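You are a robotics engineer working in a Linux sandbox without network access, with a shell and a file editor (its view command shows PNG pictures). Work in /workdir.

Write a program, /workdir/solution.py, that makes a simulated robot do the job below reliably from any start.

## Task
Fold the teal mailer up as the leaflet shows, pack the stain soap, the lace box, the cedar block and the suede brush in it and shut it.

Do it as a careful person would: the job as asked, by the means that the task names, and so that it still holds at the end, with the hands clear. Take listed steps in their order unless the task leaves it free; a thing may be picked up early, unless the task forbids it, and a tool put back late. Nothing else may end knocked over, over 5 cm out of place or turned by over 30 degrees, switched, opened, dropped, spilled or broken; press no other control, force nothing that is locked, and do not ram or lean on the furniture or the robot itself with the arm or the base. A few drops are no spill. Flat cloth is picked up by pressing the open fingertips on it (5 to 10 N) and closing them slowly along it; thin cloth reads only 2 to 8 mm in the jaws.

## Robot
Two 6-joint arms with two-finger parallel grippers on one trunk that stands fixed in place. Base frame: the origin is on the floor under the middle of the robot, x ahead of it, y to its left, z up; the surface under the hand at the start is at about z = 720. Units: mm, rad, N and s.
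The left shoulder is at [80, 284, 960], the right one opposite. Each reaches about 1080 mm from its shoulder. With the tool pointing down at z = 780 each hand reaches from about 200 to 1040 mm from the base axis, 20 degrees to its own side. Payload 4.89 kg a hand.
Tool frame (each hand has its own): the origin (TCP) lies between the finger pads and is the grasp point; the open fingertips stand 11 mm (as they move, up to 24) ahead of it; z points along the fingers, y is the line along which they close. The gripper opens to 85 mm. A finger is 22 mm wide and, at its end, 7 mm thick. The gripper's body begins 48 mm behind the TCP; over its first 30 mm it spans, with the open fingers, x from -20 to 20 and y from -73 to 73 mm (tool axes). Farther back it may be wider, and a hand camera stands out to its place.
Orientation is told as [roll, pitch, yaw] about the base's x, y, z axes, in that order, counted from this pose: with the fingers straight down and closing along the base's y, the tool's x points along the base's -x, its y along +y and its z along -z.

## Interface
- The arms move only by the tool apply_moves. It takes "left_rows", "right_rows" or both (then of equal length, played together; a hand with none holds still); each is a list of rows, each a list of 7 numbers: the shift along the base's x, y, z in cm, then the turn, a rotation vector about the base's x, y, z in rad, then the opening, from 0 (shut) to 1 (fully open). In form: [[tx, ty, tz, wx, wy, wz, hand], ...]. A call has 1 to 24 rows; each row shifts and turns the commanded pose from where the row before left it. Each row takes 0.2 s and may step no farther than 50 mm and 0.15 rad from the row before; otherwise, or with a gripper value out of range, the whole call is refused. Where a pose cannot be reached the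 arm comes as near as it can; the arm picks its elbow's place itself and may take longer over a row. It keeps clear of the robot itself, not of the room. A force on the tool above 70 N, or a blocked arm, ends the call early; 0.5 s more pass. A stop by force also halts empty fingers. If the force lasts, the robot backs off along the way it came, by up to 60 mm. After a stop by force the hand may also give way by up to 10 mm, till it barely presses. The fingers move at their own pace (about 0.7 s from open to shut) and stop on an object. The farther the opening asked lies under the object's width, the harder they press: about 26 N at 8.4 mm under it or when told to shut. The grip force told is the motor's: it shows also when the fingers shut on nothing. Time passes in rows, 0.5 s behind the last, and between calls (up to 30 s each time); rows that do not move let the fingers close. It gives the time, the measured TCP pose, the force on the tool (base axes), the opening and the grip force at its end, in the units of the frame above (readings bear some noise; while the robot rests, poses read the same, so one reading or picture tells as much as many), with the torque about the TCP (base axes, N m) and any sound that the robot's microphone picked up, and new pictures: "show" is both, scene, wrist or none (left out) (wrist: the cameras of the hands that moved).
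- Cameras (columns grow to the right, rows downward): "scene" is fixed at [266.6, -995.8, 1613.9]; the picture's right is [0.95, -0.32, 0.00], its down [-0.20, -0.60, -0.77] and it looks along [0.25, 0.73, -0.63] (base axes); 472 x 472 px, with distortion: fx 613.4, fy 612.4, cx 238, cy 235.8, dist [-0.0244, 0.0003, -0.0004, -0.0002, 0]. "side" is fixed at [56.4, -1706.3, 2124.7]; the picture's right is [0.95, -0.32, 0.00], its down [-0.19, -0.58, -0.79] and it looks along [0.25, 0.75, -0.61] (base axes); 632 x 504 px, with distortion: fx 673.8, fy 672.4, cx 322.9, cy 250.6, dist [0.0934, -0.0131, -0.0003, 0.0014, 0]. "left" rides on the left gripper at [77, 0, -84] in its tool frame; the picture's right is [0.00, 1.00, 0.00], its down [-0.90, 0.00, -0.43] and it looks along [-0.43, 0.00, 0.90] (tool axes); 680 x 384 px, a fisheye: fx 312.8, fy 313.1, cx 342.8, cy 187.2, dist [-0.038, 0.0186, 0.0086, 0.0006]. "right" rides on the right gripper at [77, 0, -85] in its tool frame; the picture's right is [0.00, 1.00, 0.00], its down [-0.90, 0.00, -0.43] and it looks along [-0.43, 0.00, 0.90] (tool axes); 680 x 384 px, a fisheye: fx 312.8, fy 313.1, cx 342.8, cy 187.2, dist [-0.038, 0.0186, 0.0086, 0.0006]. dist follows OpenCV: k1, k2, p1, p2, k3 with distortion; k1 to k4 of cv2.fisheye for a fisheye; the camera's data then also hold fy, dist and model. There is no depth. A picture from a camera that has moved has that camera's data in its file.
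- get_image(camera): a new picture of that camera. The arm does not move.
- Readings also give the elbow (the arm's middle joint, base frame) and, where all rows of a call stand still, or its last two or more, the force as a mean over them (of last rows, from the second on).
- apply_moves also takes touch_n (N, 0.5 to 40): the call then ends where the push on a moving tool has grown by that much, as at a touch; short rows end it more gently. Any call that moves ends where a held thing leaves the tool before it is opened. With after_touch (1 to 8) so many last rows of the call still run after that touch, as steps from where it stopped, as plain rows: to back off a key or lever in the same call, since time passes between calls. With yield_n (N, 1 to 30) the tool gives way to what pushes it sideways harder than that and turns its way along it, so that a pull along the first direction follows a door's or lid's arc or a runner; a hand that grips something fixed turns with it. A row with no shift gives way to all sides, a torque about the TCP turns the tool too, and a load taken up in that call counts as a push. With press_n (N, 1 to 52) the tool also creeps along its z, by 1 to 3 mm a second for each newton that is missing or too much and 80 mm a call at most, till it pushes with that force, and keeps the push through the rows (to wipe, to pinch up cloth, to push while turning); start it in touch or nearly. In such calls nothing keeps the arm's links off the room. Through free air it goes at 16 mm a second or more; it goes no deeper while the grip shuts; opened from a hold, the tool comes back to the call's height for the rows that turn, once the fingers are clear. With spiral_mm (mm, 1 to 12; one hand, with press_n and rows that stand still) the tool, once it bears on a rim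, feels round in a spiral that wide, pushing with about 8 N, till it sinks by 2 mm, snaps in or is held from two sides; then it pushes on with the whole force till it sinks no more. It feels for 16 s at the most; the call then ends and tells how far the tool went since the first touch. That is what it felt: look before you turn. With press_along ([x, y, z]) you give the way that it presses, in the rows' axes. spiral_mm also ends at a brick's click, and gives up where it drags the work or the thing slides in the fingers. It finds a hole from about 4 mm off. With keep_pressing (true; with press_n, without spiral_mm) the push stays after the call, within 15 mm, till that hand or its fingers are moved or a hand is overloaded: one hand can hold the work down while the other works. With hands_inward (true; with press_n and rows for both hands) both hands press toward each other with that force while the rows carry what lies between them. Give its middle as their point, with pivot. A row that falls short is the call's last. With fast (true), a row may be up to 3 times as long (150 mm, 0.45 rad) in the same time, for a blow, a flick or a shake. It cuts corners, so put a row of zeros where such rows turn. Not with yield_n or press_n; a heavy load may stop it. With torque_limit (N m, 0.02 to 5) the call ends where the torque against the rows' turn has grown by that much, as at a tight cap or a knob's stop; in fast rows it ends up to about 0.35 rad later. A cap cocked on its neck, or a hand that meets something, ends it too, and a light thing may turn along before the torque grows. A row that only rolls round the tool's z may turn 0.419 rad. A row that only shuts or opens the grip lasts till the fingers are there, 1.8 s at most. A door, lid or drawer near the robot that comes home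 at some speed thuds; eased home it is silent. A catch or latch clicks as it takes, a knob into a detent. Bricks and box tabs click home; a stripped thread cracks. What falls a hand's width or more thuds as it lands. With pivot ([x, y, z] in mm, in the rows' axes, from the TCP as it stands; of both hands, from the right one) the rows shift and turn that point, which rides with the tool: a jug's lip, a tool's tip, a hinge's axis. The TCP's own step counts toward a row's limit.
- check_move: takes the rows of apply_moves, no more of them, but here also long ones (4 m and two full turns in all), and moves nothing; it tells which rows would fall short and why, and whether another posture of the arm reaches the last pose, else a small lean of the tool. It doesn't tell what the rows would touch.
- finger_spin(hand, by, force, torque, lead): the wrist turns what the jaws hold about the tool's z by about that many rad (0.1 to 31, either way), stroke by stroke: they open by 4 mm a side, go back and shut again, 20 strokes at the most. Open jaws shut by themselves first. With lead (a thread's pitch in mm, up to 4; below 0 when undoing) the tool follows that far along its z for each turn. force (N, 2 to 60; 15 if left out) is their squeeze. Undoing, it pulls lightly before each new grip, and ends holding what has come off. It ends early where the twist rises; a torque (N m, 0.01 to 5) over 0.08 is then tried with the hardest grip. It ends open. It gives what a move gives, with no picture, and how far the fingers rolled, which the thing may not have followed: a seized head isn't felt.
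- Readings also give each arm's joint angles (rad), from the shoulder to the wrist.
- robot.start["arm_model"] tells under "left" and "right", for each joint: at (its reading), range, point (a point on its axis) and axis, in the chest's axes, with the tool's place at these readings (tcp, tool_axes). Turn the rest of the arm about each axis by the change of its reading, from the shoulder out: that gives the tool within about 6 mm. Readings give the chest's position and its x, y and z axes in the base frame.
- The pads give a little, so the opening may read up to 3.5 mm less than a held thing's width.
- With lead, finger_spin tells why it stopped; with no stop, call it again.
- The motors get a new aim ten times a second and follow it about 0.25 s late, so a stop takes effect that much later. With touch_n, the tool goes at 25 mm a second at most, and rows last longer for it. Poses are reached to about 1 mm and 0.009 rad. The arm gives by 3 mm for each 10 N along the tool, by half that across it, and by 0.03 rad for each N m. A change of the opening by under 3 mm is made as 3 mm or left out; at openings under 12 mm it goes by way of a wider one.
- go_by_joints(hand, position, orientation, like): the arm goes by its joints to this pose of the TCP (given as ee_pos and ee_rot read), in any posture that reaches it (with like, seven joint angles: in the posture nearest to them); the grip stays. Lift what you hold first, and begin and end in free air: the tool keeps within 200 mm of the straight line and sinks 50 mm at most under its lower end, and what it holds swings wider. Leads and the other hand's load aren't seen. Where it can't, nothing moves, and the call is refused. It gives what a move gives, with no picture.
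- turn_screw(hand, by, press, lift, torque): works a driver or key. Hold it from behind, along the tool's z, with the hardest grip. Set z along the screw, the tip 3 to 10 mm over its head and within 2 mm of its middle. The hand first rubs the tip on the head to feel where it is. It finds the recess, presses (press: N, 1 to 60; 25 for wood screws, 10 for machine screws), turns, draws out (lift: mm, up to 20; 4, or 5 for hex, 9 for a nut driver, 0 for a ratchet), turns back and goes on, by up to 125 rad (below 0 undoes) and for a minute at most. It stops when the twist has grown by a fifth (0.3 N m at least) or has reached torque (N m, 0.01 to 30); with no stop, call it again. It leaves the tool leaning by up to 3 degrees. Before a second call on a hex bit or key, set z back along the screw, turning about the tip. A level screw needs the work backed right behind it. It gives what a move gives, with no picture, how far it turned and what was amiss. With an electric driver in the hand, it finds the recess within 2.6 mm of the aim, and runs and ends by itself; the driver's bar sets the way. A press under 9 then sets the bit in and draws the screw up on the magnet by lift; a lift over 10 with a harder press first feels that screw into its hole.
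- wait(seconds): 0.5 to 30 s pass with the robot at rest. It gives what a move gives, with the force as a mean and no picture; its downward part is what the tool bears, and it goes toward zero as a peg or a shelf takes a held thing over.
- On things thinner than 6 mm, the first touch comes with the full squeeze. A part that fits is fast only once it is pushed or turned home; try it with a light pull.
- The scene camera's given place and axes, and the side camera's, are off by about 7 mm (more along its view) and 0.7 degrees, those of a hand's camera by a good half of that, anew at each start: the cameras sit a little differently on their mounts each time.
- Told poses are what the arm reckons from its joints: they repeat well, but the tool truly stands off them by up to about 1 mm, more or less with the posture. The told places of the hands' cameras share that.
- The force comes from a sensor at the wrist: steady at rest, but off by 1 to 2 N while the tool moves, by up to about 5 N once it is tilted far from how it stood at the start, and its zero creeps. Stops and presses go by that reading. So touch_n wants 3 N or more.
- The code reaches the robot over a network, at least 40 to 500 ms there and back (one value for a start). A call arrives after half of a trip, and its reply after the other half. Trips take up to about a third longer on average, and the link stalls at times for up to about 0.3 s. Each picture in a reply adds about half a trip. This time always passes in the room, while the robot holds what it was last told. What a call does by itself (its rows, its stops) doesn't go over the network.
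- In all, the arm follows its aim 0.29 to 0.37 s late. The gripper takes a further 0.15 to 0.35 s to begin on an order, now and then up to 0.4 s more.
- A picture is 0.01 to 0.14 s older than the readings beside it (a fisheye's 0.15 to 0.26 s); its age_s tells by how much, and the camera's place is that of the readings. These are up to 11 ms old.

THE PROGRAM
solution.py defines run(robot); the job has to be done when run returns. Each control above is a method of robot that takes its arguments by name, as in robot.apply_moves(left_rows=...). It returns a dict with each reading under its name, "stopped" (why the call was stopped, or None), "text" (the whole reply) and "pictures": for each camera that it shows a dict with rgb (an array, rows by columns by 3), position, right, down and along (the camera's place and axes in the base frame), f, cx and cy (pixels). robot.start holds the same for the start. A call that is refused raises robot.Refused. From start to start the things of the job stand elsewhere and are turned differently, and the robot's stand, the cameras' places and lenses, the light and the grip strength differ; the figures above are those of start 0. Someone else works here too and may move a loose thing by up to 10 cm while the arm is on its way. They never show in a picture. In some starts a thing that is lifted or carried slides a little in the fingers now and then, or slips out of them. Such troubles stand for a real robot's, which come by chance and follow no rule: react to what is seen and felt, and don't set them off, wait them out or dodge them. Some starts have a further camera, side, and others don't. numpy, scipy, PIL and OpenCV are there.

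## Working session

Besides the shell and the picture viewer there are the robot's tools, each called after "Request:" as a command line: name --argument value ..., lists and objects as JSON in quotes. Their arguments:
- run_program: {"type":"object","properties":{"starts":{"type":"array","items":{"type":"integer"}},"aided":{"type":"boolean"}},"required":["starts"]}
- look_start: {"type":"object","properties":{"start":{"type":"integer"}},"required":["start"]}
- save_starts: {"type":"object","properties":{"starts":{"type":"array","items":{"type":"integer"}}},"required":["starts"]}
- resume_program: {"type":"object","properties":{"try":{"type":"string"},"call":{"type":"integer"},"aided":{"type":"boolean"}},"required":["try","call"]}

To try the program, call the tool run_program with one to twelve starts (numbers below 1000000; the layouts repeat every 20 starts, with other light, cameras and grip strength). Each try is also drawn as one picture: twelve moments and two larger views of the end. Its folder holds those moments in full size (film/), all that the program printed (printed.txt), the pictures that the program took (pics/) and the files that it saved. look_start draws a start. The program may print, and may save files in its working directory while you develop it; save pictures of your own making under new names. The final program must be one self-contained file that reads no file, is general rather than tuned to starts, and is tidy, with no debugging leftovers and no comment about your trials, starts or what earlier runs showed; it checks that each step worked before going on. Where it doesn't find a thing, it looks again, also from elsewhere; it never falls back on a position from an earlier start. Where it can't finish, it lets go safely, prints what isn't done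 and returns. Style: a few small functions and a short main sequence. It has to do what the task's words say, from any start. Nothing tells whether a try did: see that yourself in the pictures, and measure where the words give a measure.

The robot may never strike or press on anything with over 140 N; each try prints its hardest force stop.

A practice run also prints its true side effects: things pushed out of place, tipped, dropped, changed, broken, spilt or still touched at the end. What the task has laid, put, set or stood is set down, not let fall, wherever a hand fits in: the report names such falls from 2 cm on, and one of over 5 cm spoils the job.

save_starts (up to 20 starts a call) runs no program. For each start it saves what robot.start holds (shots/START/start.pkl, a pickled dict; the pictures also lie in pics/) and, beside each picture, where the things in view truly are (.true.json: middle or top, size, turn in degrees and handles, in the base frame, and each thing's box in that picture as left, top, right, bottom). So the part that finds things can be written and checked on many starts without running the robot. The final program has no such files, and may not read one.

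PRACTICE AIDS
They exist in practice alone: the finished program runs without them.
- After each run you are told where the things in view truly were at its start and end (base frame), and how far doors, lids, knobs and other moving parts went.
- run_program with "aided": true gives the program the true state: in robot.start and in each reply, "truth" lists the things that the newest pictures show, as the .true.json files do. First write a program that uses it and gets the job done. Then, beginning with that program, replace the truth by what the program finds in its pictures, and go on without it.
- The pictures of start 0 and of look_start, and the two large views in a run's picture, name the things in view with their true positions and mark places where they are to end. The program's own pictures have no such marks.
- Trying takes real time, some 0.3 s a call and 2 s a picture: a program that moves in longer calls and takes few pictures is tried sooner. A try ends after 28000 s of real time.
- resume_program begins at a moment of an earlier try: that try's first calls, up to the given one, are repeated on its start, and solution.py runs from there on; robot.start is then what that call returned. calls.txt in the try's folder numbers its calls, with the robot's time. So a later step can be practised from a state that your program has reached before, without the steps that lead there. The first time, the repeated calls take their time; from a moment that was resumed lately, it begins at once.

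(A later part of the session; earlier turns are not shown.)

View /workdir/out/all_scene_0.png

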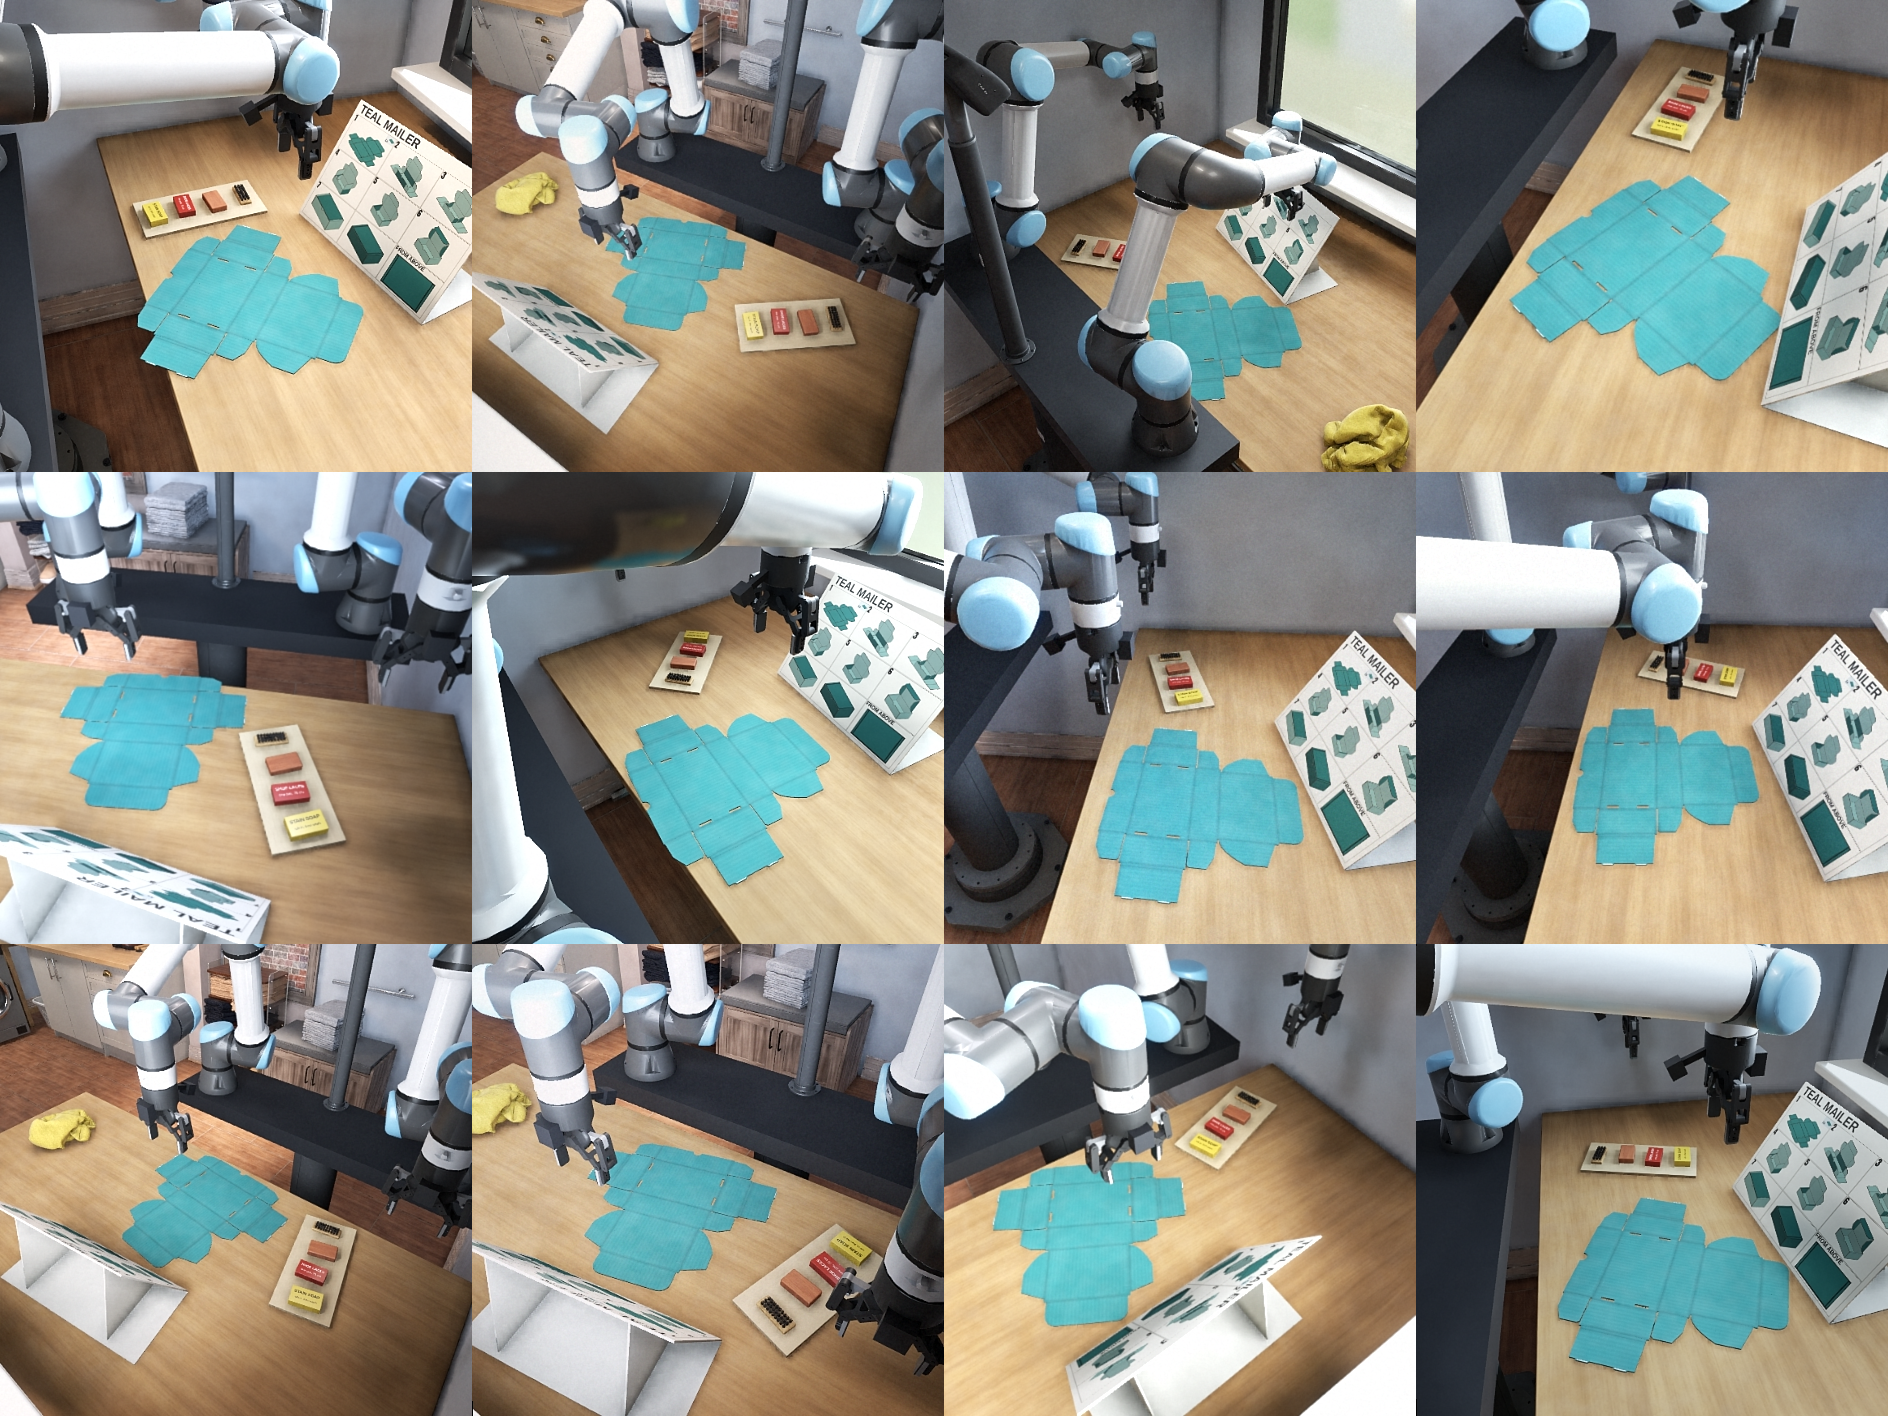

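View /workdir/out/all_scene_1.png

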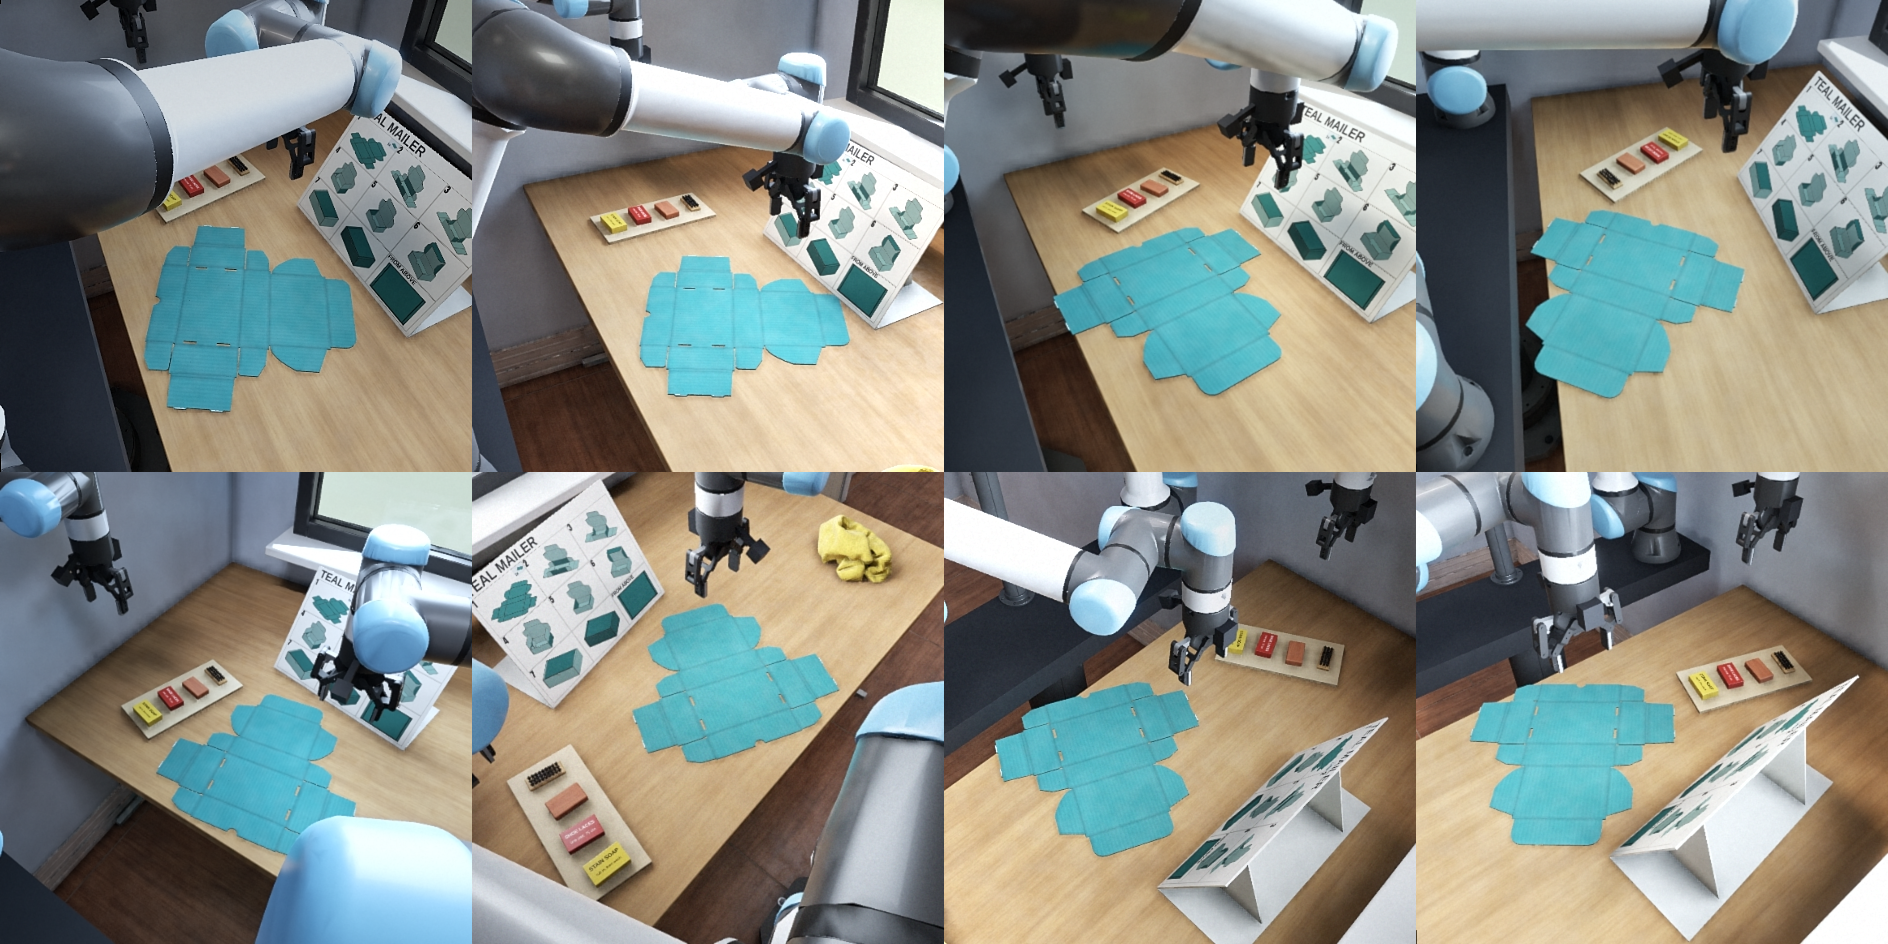

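View /workdir/out/all_right_0.png

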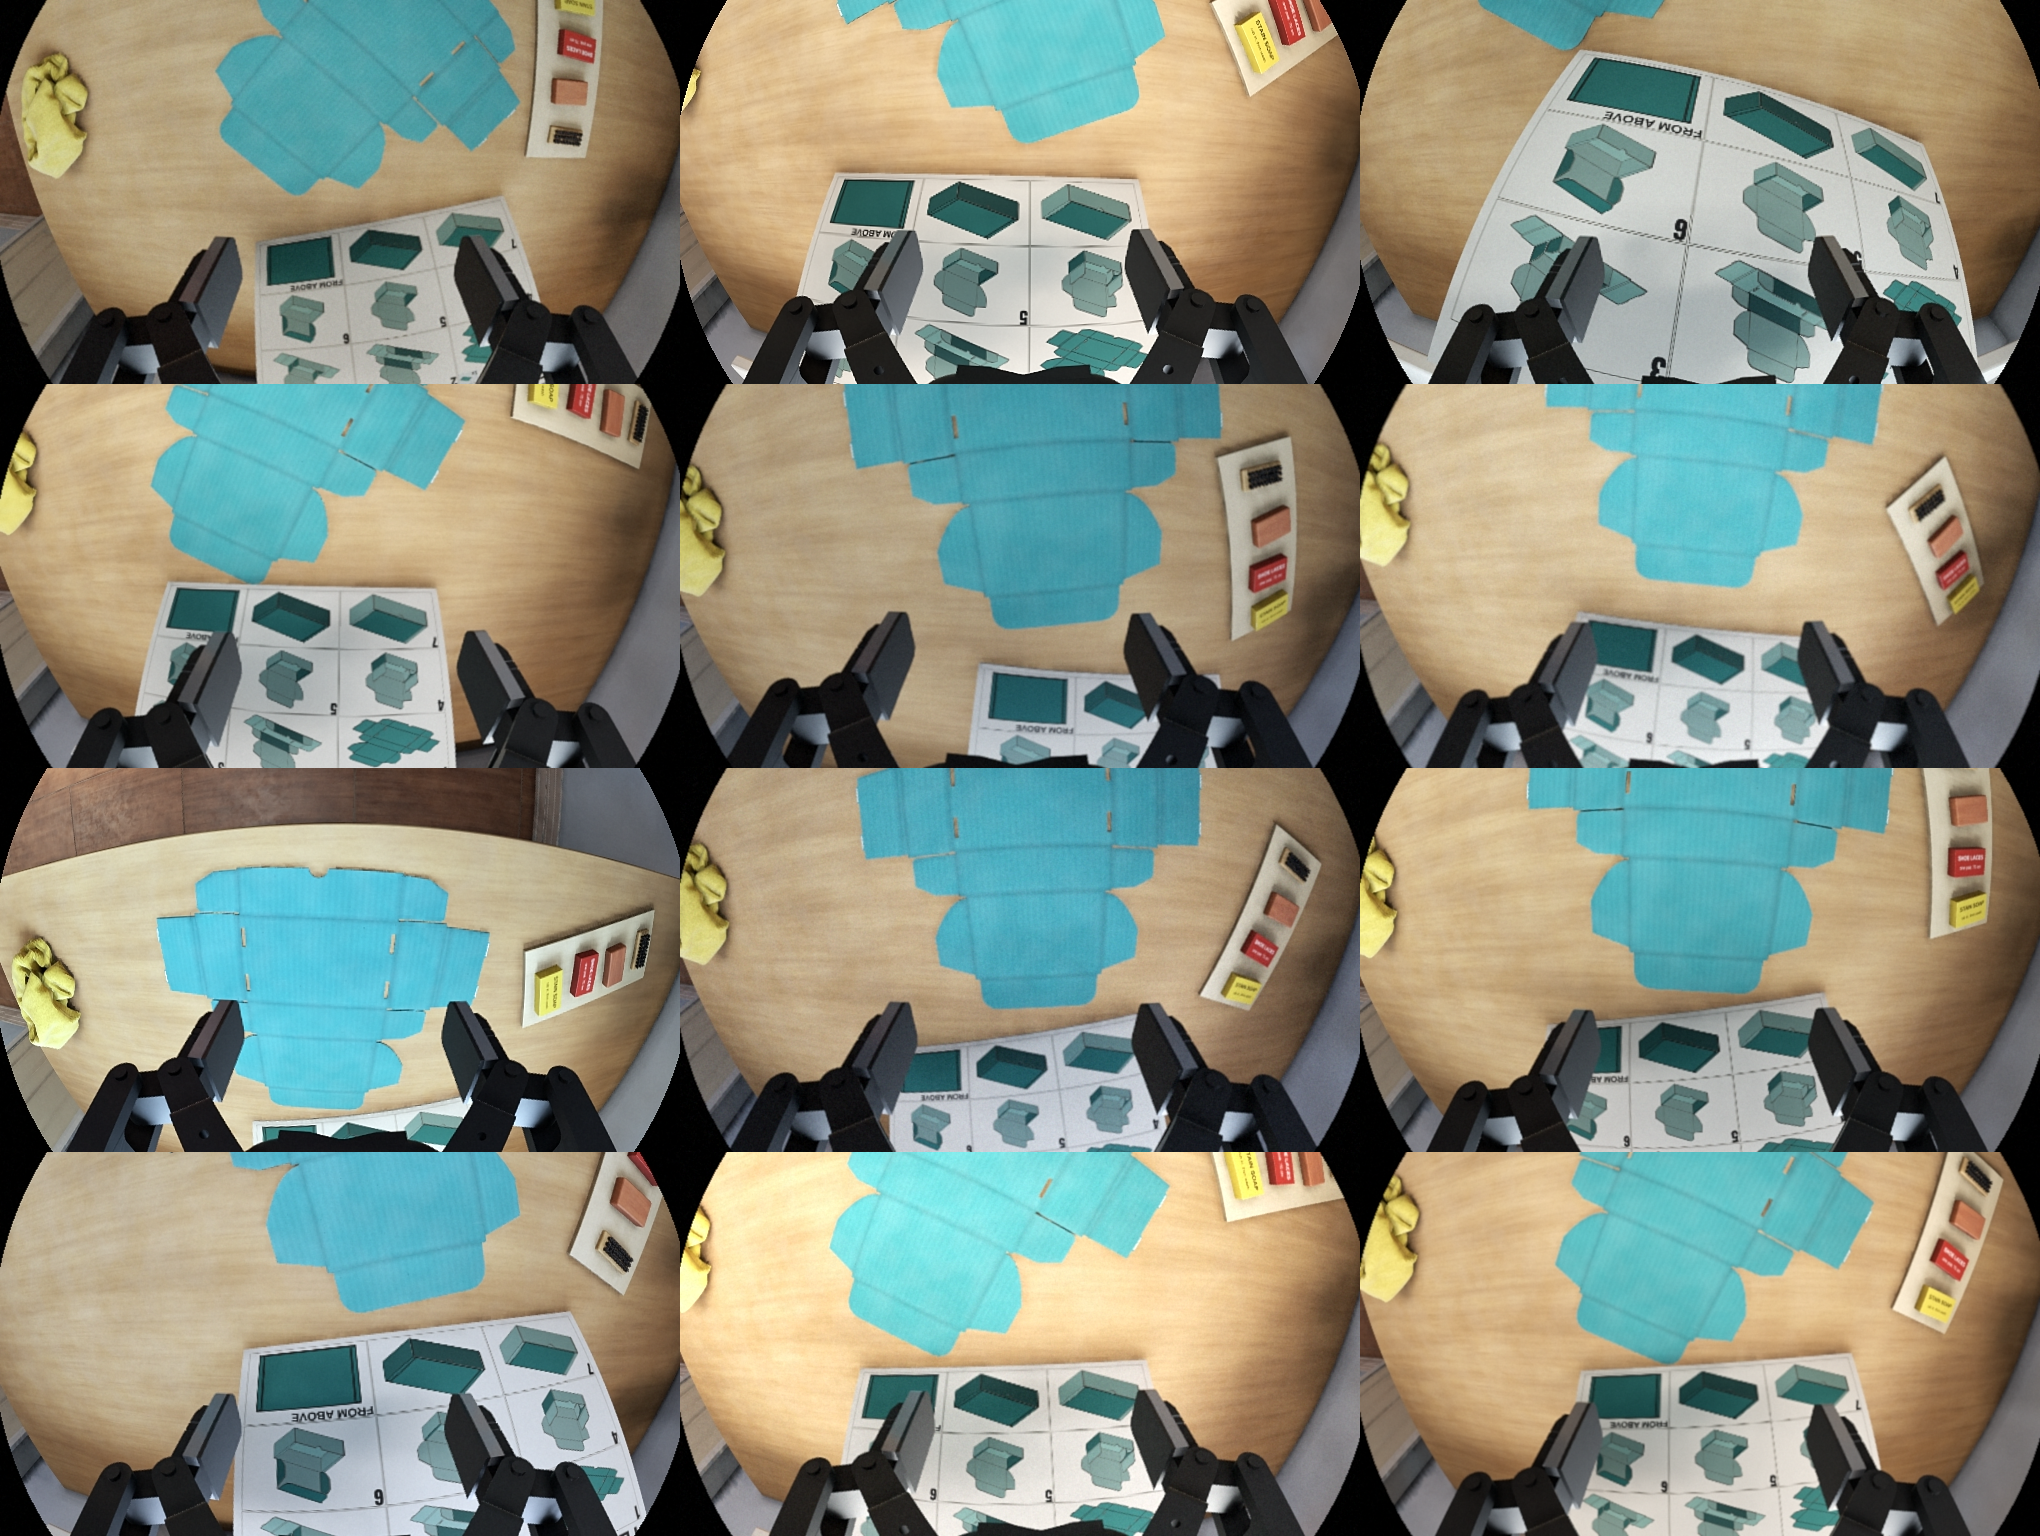

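```bash
cd /workdir; cat > tools/parts.py <<'E'
import json,glob,pickle,numpy as np,collections
acc=collections.defaultdict(list)
for s in range(20):
    T={}
    for f in glob.glob(f'shots/{s}/pics/*.true.json'):
        for t in json.load(open(f))['things']: T[t['name']]=t
    m=T['teal mailer']; c=np.array(m['centre']); 
    ax=[t['axis'] for n,t in T.items() if n.endswith('back wall') or n.endswith(' lid')]
    a=np.radians(m['yaw']); R=np.array([[np.cos(a),-np.sin(a),0],[np.sin(a),np.cos(a),0],[0,0,1]])
    for n,t in T.items():
        if 'pivot' in t:
            acc[n].append(np.r_[(np.array(t['centre'])-c)@R,(np.array(t['pivot'])-c)@R,np.array(t['axis'])@R,t['shut_open'],(np.array(t.get('handles',[c])[0])-c)@R])
        elif 'inside' in n: acc[n].append((np.array(t['top'])-c)@R)
np.set_printoptions(precision=1,suppress=True,linewidth=200)
for n,v in acc.items(): print(n,len(v),np.mean(v,0),'sd',np.std(v,0).max().round(1))
E
python3 tools/parts.py
cat > solution.py <<'E'
import numpy as np
from scipy.spatial.transform import Rotation as Rot
R0=np.diag([-1.,1,-1])
def pose(r,h):
    return np.array(r[h+'_ee_pos']), Rot.from_euler('xyz',r[h+'_ee_rot']).as_matrix()
def go(robot,r,h,p,rpy,g=1,show='wrist'):
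    p0,R=pose(r,h); R1=Rot.from_euler('xyz',rpy).as_matrix()
    d=np.array(p)-p0; w=Rot.from_matrix(R1@R.T).as_rotvec()
    n=int(max(np.linalg.norm(d)/45,np.linalg.norm(w)/0.14))+1
    rows=[list(d/n/10)+list(w/n)+[g]]*n
    while rows:
        r=robot.apply_moves(**{h+'_rows':rows[:24]},show=show if len(rows)<=24 else 'none'); rows=rows[24:]
    print(r['text'])
    return r
def run(robot):
    r=robot.start
    print(robot.start.get('truth'))
    # start 6: mailer at 641,-176 yaw -93
    for p in ([641,-176,900],[641,-176,800],[641,-300,800],[560,-300,800],[720,-300,800],[800,-280,800],[800,-176,800],[560,-176,800],[641,-176,950]):
        r=go(robot,r,'right',p,[0,0.44,0])
    for p in ([800,-100,950],[830,-60,950],[830,-250,950],[830,-250,870],[830,-150,870],[830,-40,870]):
        r=go(robot,r,'right',p,[0,-0.55,0])
E
```

```text
teal mailer inside 20 [0.  4.1 2. ] sd 0.4
teal mailer back wall 20 [-0.1 90.7  0.  -0.2 61.6  0.   1.   0.   0.  90.   0.   0.   0.   0. ] sd 0.7
teal mailer lid 18 [ -0.2 179.5   0.   -0.1 119.7   0.    1.    0.    0.   90.    0.    0.    0.    0. ] sd 1.2
teal mailer left lid wing 18 [-108.7  180.9    0.   -87.2  177.9    0.    -0.     1.     0.    90.     0.  -128.3  194.2    0. ] sd 1.2
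teal mailer left back ear 19 [-122.4   89.2    0.   -95.1   91.3    0.    -0.     1.     0.    90.     0.  -144.8   85.3    0. ] sd 0.8
teal mailer tuck flap 14 [ -1.  264.8   0.   -0.8 239.3   0.    1.    0.    0.   90.    0.   -1.1 282.4   0. ] sd 1.3
teal mailer right lid wing 12 [108.2 181.2   0.   86.7 177.9   0.    0.   -1.    0.   90.    0.  127.8 194.5   0. ] sd 0.8
teal mailer left outer wall 15 [-127.7    0.1    0.   -98.5   -0.     0.    -0.     1.     0.    90.     0.     0.     0.     0. ] sd 0.8
teal mailer right back ear 11 [122.1  89.6   0.   94.8  91.6   0.    0.   -1.    0.   90.    0.  144.2  85.5   0. ] sd 0.9
teal mailer right outer wall 10 [127.5   0.2   0.   98.2   0.3   0.    0.   -1.    0.   90.    0.    0.    0.    0. ] sd 0.8
teal mailer left inner wall 9 [-191.8   -0.     0.  -163.2    0.1    0.    -0.     1.     0.    90.     0.  -212.5    0.     0. ] sd 1.6
teal mailer left wall top 11 [-159.9    0.1    0.  -156.5    0.2    0.    -0.     1.     0.    90.     0.     0.     0.     0. ] sd 1.1
teal mailer left front ear 4 [-122.3  -88.9    0.   -95.2  -90.9    0.     0.     1.     0.    90.     0.  -144.4  -84.8    0. ] sd 1.1
teal mailer right wall top 2 [159.9   0.1   0.  156.9   0.    0.   -0.   -1.    0.   90.    0.    0.    0.    0. ] sd 0.6
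teal mailer front wall 4 [ -0.1 -89.9   0.    0.1 -61.2   0.   -1.    0.    0.   90.    0.    0.    0.    0. ] sd 0.6
teal mailer right front ear 2 [122.7 -89.    0.   94.9 -91.1   0.    0.   -1.    0.   90.    0.  144.5 -85.1   0. ] sd 0.5
teal mailer right inner wall 1 [192.4  -0.1   0.  163.9  -0.7   0.   -0.   -1.    0.   90.    0.  212.6  -0.3   0. ] sd 0.0
```

Request:
run_program --starts '[6]' --aided true

```text
start 6: the program ran to its end; ended at 23 s after 15 calls; force stops 0; side effects: none; picture: runs/002_start6/film.png
truly, at the start (base frame, mm): teal mailer middle [641.0, -176.0, 721.0], turned -93.0 degrees; stain soap middle [678.0, 164.0, 738.0], turned 19.0 degrees; teal mailer inside top [645.0, -176.0, 723.0], turned -93.0 degrees; lace box middle [649.0, 233.0, 737.0], turned 13.0 degrees; cedar block middle [636.0, 306.0, 737.0], turned 19.0 degrees; suede brush middle [608.0, 375.0, 737.0], turned 13.0 degrees; teal mailer front wall middle [551.0, -172.0, 721.0], turned to 0.0 degrees (shut 90.0, open 0.0); goods board middle [643.0, 269.0, 724.0], turned 16.0 degrees; teal mailer left front ear middle [557.0, -50.0, 721.0], turned to -0.0 degrees (shut 90.0, open 0.0); teal mailer left outer wall middle [647.0, -48.0, 721.0], turned to 0.0 degrees (shut 90.0, open 0.0); teal mailer right front ear middle [546.0, -294.0, 721.0], turned to -0.0 degrees (shut 90.0, open 0.0); teal mailer left wall top middle [648.0, -16.0, 721.0], turned to 0.0 degrees (shut 90.0, open 0.0); teal mailer right outer wall middle [635.0, -303.0, 721.0], turned to 0.0 degrees (shut 90.0, open 0.0); teal mailer left inner wall middle [650.0, 16.0, 721.0], turned to 0.0 degrees (shut 90.0, open 0.0); teal mailer back wall middle [731.0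, -180.0, 721.0], turned to -0.0 degrees (shut 90.0, open 0.0); teal mailer left back ear middle [736.0, -58.0, 721.0], turned to 0.0 degrees (shut 90.0, open 0.0)
truly, at the end (base frame, mm): teal mailer middle [641.0, -176.0, 721.0], turned -93.0 degrees; stain soap middle [678.0, 164.0, 738.0], turned 19.0 degrees; teal mailer inside top [645.0, -176.0, 723.0], turned -93.0 degrees; lace box middle [649.0, 233.0, 737.0], turned 13.0 degrees; cedar block middle [636.0, 306.0, 737.0], turned 19.0 degrees; suede brush middle [608.0, 375.0, 737.0], turned 13.0 degrees; teal mailer left lid wing middle [826.0, -76.0, 721.0], turned to 0.0 degrees (shut 90.0, open 0.0); teal mailer left back ear middle [736.0, -58.0, 721.0], turned to 0.0 degrees (shut 90.0, open 0.0); teal mailer lid middle [820.0, -184.0, 721.0], turned to 0.0 degrees (shut 90.0, open 0.0); teal mailer tuck flap middle [905.0, -188.0, 721.0], turned to -0.0 degrees (shut 90.0, open 0.0); leaflet middle [1045.0, -95.0, 853.0], turned -79.0 degrees; teal mailer back wall middle [731.0, -180.0, 721.0], turned to -0.0 degrees (shut 90.0, open 0.0); teal mailer left wall top middle [648.0, -16.0, 721.0], turned to 0.0 degrees (shut 90.0, open 0.0); teal mailer left outer wall middle [647.0, -48.0, 721.0], turned to 0.0 degrees (shut 90.0, open 0.0); teal mailer left inner wall middle [650.0, 16.0, 721.0], turned to 0.0 degrees (shut 90.0, open 0.0); goods board middle [643.0, 269.0, 724.0], turned 16.0 degrees
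truly, parts that move: teal mailer front wall turns from 90 (shut) to 0 (open) degrees: 0 at the start, 0 to 0 on the way, 0 at the end; teal mailer left front ear turns from 90 (shut) to 0 (open) degrees: -0 at the start, -0 to -0 on the way, -0 at the end; teal mailer left outer wall turns from 90 (shut) to 0 (open) degrees: 0 at the start, 0 to 0 on the way, 0 at the end; teal mailer right front ear turns from 90 (shut) to 0 (open) degrees: -0 at the start, -0 to -0 on the way, -0 at the end; teal mailer left wall top turns from 90 (shut) to 0 (open) degrees: 0 at the start, 0 to 0 on the way, 0 at the end; teal mailer right outer wall turns from 90 (shut) to 0 (open) degrees: 0 at the start, 0 to 0 on the way, 0 at the end; teal mailer left inner wall turns from 90 (shut) to 0 (open) degrees: 0 at the start, 0 to 0 on the way, 0 at the end; teal mailer back wall turns from 90 (shut) to 0 (open) degrees: -0 at the start, -0 to -0 on the way, -0 at the end
400.0, 1314.1]
right joints allow a turn about the tool's z of: [2.967, -2.967]
chest position: [-0.1, 0.0, 960.0]
chest axes: [[1.0, -0.0001, 0.0], [0.0001, 1.0, 0.0], [0.0, 0.0, 1.0]]
time: 20.2
left_ee_pos: [550.3, 334.0, 963.2]
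left_ee_rot: [-0.004, 0.0, -0.002]
left_contact_force: [0.3, 0.0, -0.2]
left_moment: [-0.01, 0.04, 0.01]
left_finger_gap: 85.1
left_gripper_force: 0.1
left_joint angles: [-0.101, 0.072, 0.0, 1.97, 2.042, 1.567, -0.101]
left_elbow: [90.9, 416.0, 1384.0]
right_ee_pos: [830.1, -250.1, 871.3]
right_ee_rot: [0.002, -0.551, 0.002]
right_contact_force: [-1.1, 0.6, 0.3]
right_moment: [-0.04, -0.12, -0.02]
right_finger_gap: 85.1
right_gripper_force: 0.1
right_joint angles: [0.054, 0.698, 0.0, 1.599, 2.848, 1.597, 0.045]
right_elbow: [331.9, -398.0, 1284.9]
right joints allow a turn about the tool's z of: [2.967, -2.967]
chest position: [-0.1, 0.0, 960.0]
chest axes: [[1.0, 0.0, 0.0], [0.0, 1.0, 0.0], [0.0, 0.0, 1.0]]
time: 21.6
left_ee_pos: [550.3, 334.1, 963.2]
left_ee_rot: [-0.004, 0.002, -0.002]
left_contact_force: [0.2, 0.1, -0.2]
left_moment: [-0.02, 0.01, 0.01]
left_finger_gap: 85.1
left_gripper_force: 0.0
left_joint angles: [-0.101, 0.072, 0.0, 1.97, 2.042, 1.567, -0.101]
left_elbow: [90.9, 416.0, 1384.0]
right_ee_pos: [830.2, -149.9, 869.4]
right_ee_rot: [-0.002, -0.55, -0.007]
right_contact_force: [-0.8, 0.3, -0.9]
right_moment: [0.0, -0.17, -0.01]
right_finger_gap: 85.1
right_gripper_force: 0.0
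right_joint angles: [0.206, 0.759, 0.0, 1.482, 2.78, 1.682, 0.183]
right_elbow: [345.2, -352.9, 1268.2]
right joints allow a turn about the tool's z of: [2.793, -3.142]
chest position: [-0.1, 0.1, 960.0]
chest axes: [[1.0, 0.0001, 0.0], [-0.0001, 1.0, 0.0], [0.0, 0.0, 1.0]]
time: 22.9
left_ee_pos: [550.4, 334.0, 963.2]
left_ee_rot: [-0.004, 0.0, -0.002]
left_contact_force: [0.0, 0.3, -0.4]
left_moment: [-0.05, 0.0, 0.01]
left_finger_gap: 85.1
left_gripper_force: 0.0
left_joint angles: [-0.099, 0.072, 0.0, 1.97, 2.042, 1.567, -0.101]
left_elbow: [90.9, 416.0, 1384.0]
right_ee_pos: [830.1, -39.7, 870.0]
right_ee_rot: [-0.002, -0.548, 0.002]
right_contact_force: [-1.2, 0.5, -0.2]
right_moment: [-0.04, -0.18, -0.02]
right_finger_gap: 85.1
right_gripper_force: 0.0
right_joint angles: [0.353, 0.852, 0.0, 1.293, 2.667, 1.754, 0.304]
right_elbow: [357.8, -303.0, 1240.0]
right joints allow a turn about the tool's z of: [2.618, -3.316]
chest position: [-0.1, 0.1, 960.0]
chest axes: [[1.0, 0.0001, 0.0], [-0.0001, 1.0, -0.0001], [0.0, 0.0001, 1.0]]
```

```bash
cd /workdir; ls -R runs/002_start6 | head -80; cat runs/002_start6/calls.txt | cut -c1-200 | head; cat > tools/mont.py <<'E'
import sys
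from PIL import Image,ImageDraw
out=sys.argv[1]; nc=int(sys.argv[2]); sc=float(sys.argv[3]); fs=sys.argv[4:]
ims=[Image.open(f).convert('RGB') for f in fs]
ims=[i.resize((int(i.width*sc),int(i.height*sc)),Image.LANCZOS) for i in ims]
w=max(i.width for i in ims);h=max(i.height for i in ims)
M=Image.new('RGB',(w*nc,h*((len(ims)+nc-1)//nc)))
for i,im in enumerate(ims):
    ImageDraw.Draw(im).text((3,3),fs[i].split('/')[-1],fill=(255,0,0))
    M.paste(im,(w*(i%nc),h*(i//nc)))
M.save(out)
E
python3 tools/mont.py out/m.png 3 1 runs/002_start6/pics/0{0[1-9],1[0-5]}_right.png
```

```text
runs/002_start6:
calls.txt
film
film.png
pics
printed.txt
solution.py

runs/002_start6/film:
00_0s.png
01_0s.png
02_5s.png
03_5s.png
04_12s.png
05_12s.png
06_17s.png
07_17s.png
08_23s.png
09_23s.png
10_23s.png
11_23s.png

runs/002_start6/pics:
000_left.json
000_left.png
000_right.json
000_right.png
000_scene.json
000_scene.png
000_side.json
000_side.png
001_right.json
001_right.png
002_right.json
002_right.png
003_right.json
003_right.png
004_right.json
004_right.png
006_right.json
006_right.png
007_right.json
007_right.png
008_right.json
008_right.png
009_right.json
009_right.png
011_right.json
011_right.png
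012_right.json
012_right.png
013_right.json
013_right.png
015_right.json
015_right.png
016_right.json
016_right.png
017_right.json
017_right.png
018_right.json
018_right.png
1 1.6 s apply_moves
2 2.9 s apply_moves
3 4.3 s apply_moves
4 5.5 s apply_moves
5 7.0 s apply_moves
6 8.2 s apply_moves
7 10.0 s apply_moves
8 11.9 s apply_moves
9 13.5 s apply_moves
10 15.9 s apply_moves
```

View /workdir/out/m.png

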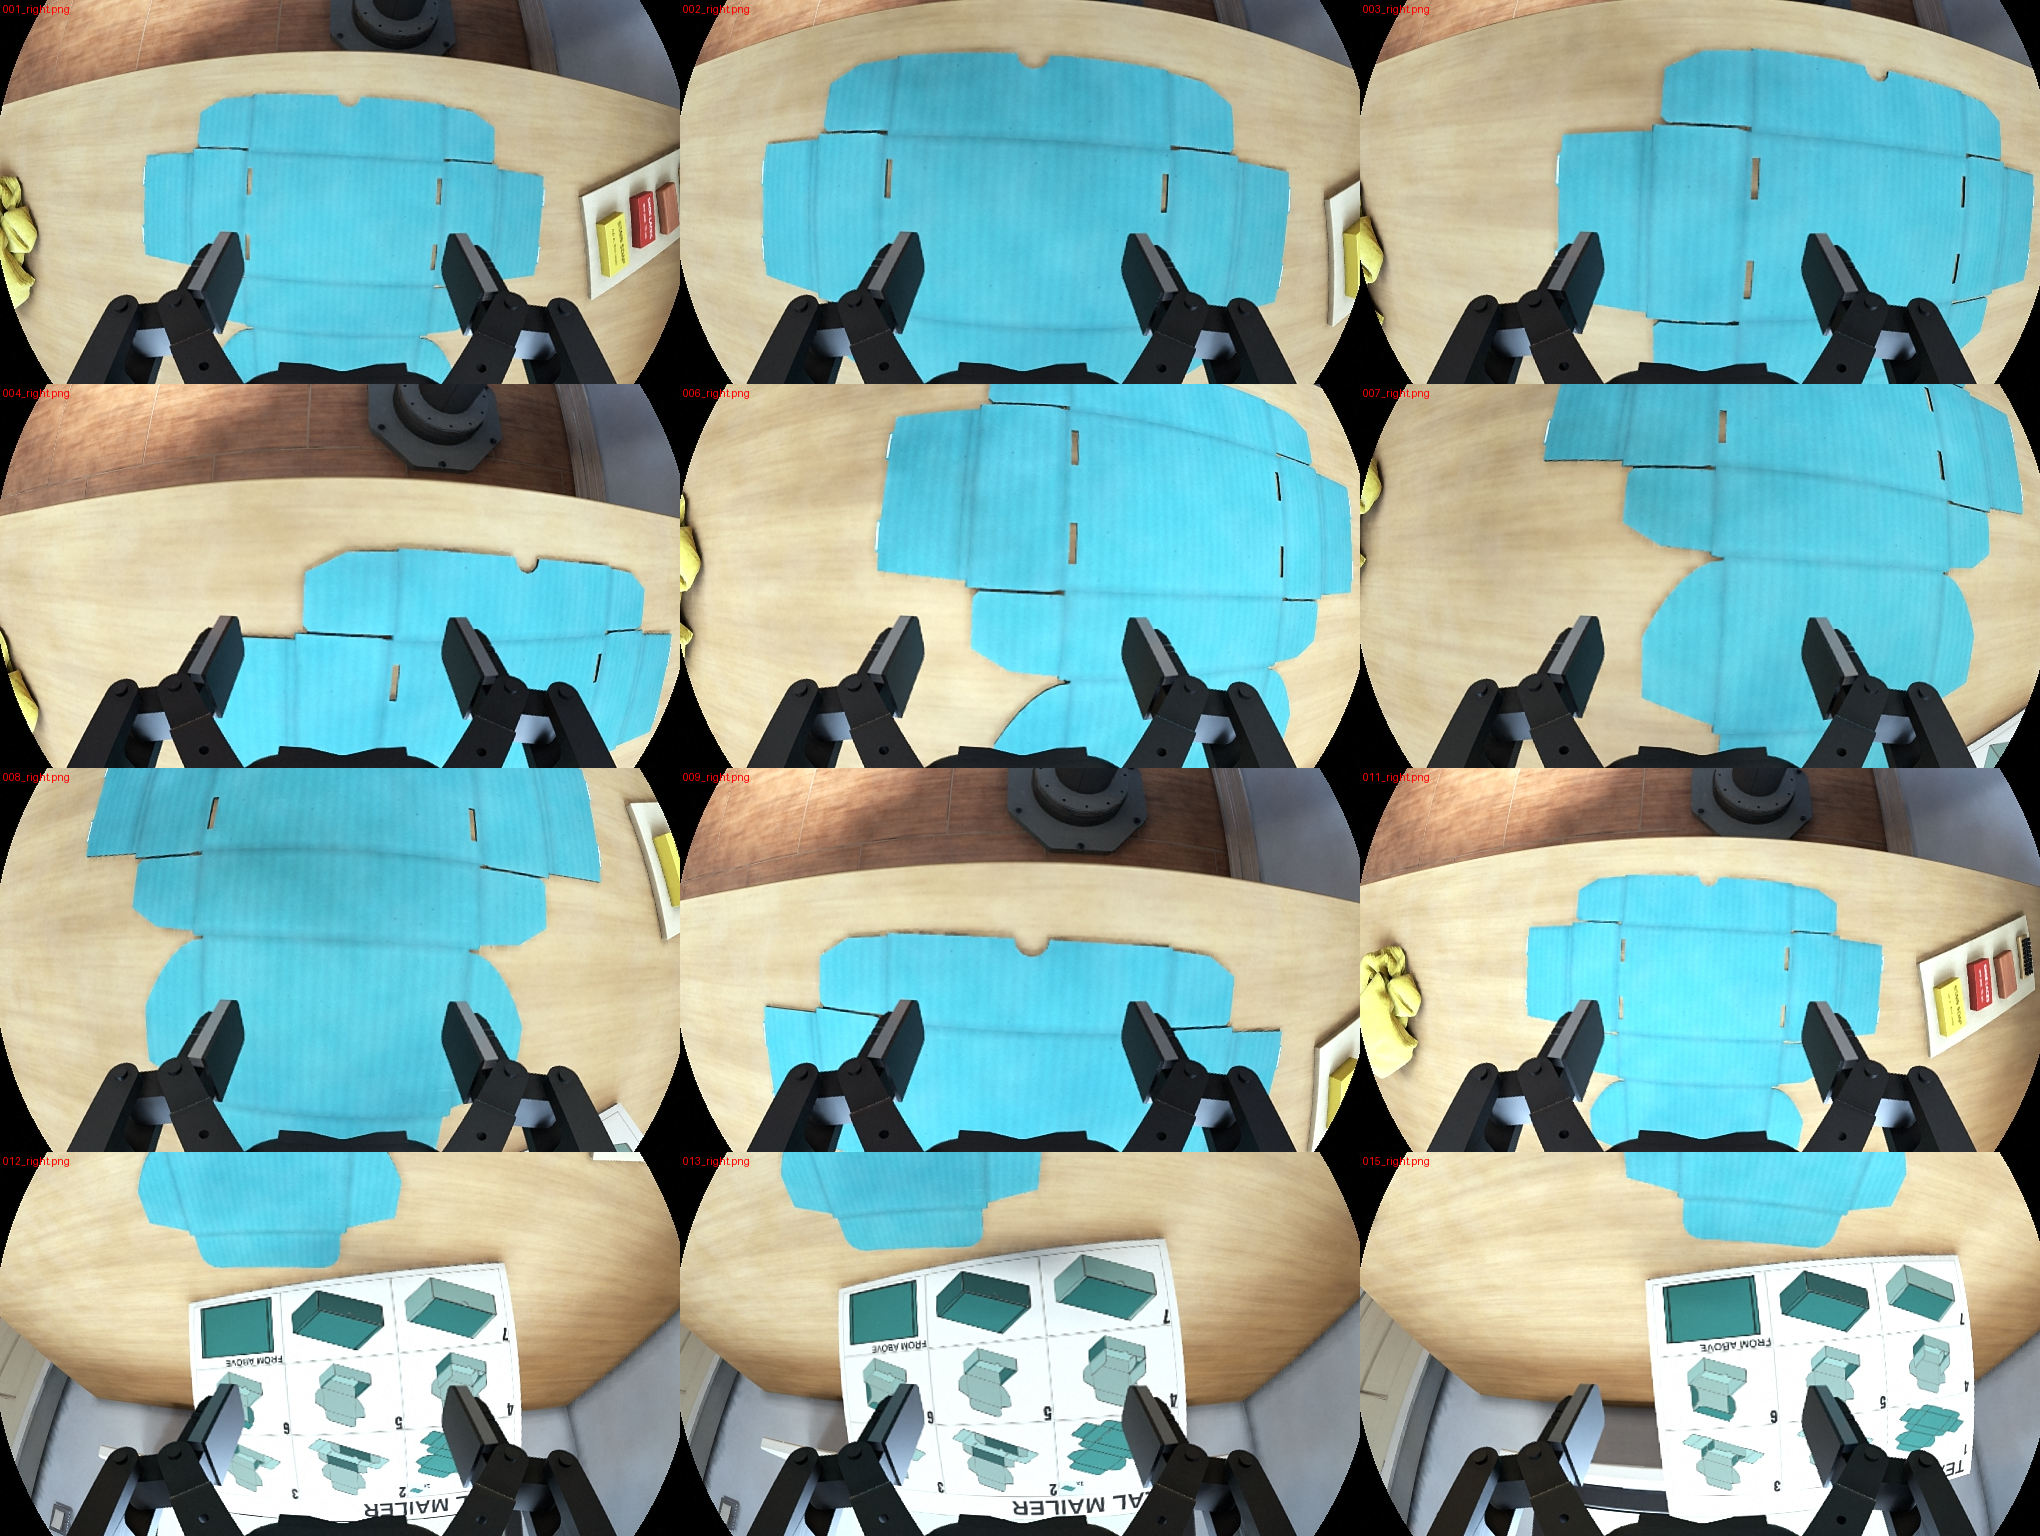

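```bash
cd /workdir; cat > tools/cam.py <<'E'
import json,numpy as np,cv2
from PIL import Image
def load(p):
    d=json.load(open(p.replace('.png','.json')))
    d['rgb']=np.array(Image.open(p).convert('RGB'))
    for k in ('position','right','down','along','dist'): d[k]=np.array(d[k],float)
    return d
def project(c,P):
    Q=(np.asarray(P,float)-c['position'])@np.array([c['right'],c['down'],c['along']]).T
    k=c['dist']
    if c['model']=='fisheye':
        r=np.hypot(Q[...,0],Q[...,1])+1e-9; th=np.arctan2(r,Q[...,2]); t2=th*th
        td=th*(1+t2*(k[0]+t2*(k[1]+t2*(k[2]+t2*k[3]))))
        x,y=Q[...,0]*td/r,Q[...,1]*td/r
    else:
        x,y=Q[...,0]/Q[...,2],Q[...,1]/Q[...,2]; r2=x*x+y*y
        g=1+r2*(k[0]+r2*(k[1]+r2*k[4]))
        x,y=x*g+2*k[2]*x*y+k[3]*(r2+2*x*x),y*g+k[2]*(r2+2*y*y)+2*k[3]*x*y
    return np.stack([c['f']*x+c['cx'],c['fy']*y+c['cy']],-1)
def rect(c,o,ex,ey,xs,ys):
    X,Y=np.meshgrid(xs,ys); P=np.array(o)+X[...,None]*np.array(ex)+Y[...,None]*np.array(ey)
    uv=project(c,P).astype(np.float32)
    return cv2.remap(c['rgb'],uv[...,0],uv[...,1],cv2.INTER_CUBIC)
E
cat > /tmp/a.py <<'E'
import sys; sys.path.insert(0,'tools')
from cam import *
a=np.radians(-93); ex=[np.cos(a),np.sin(a),0]; ey=[-np.sin(a),np.cos(a),0]
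xs=np.arange(-20,240,1/3.);ys=np.arange(310,-140,-1/3.)
outs=[]
for n in ('003','006','007'):
    c=load(f'runs/002_start6/pics/{n}_right.png')
    im=rect(c,[641,-176,723],ex,ey,xs,ys)
    for x in range(-20,240,20):
        cv2.line(im,(int((x+20)*3),0),(int((x+20)*3),8),(255,0,0)); cv2.putText(im,str(x),(int((x+20)*3),20),0,.35,(255,0,0))
    for y in range(-120,310,20):
        cv2.line(im,(0,int((310-y)*3)),(8,int((310-y)*3)),(255,0,0)); cv2.putText(im,str(y),(10,int((310-y)*3)),0,.35,(255,0,0))
    for x in range(-20,240,20):
        for y in range(-120,310,20): cv2.circle(im,(int((x+20)*3),int((310-y)*3)),1,(255,0,0),-1)
    outs.append(im)
Image.fromarray(np.hstack(outs)).save('out/m.png')
E
python3 /tmp/a.py; python3 - <<'E'
from PIL import Image
ims=[Image.open(f'/workdir/runs/002_start6/pics/{n}_right.png').rotate(180).resize((1360,768),Image.LANCZOS).crop((100,0,1100,700)) for n in ('013','016','017','018')]
M=Image.new('RGB',(2000,1400))
for i,im in enumerate(ims): M.paste(im,(1000*(i%2),700*(i//2)))
M.save('/workdir/out/m2.png')
E
```

```text
(no output)
```

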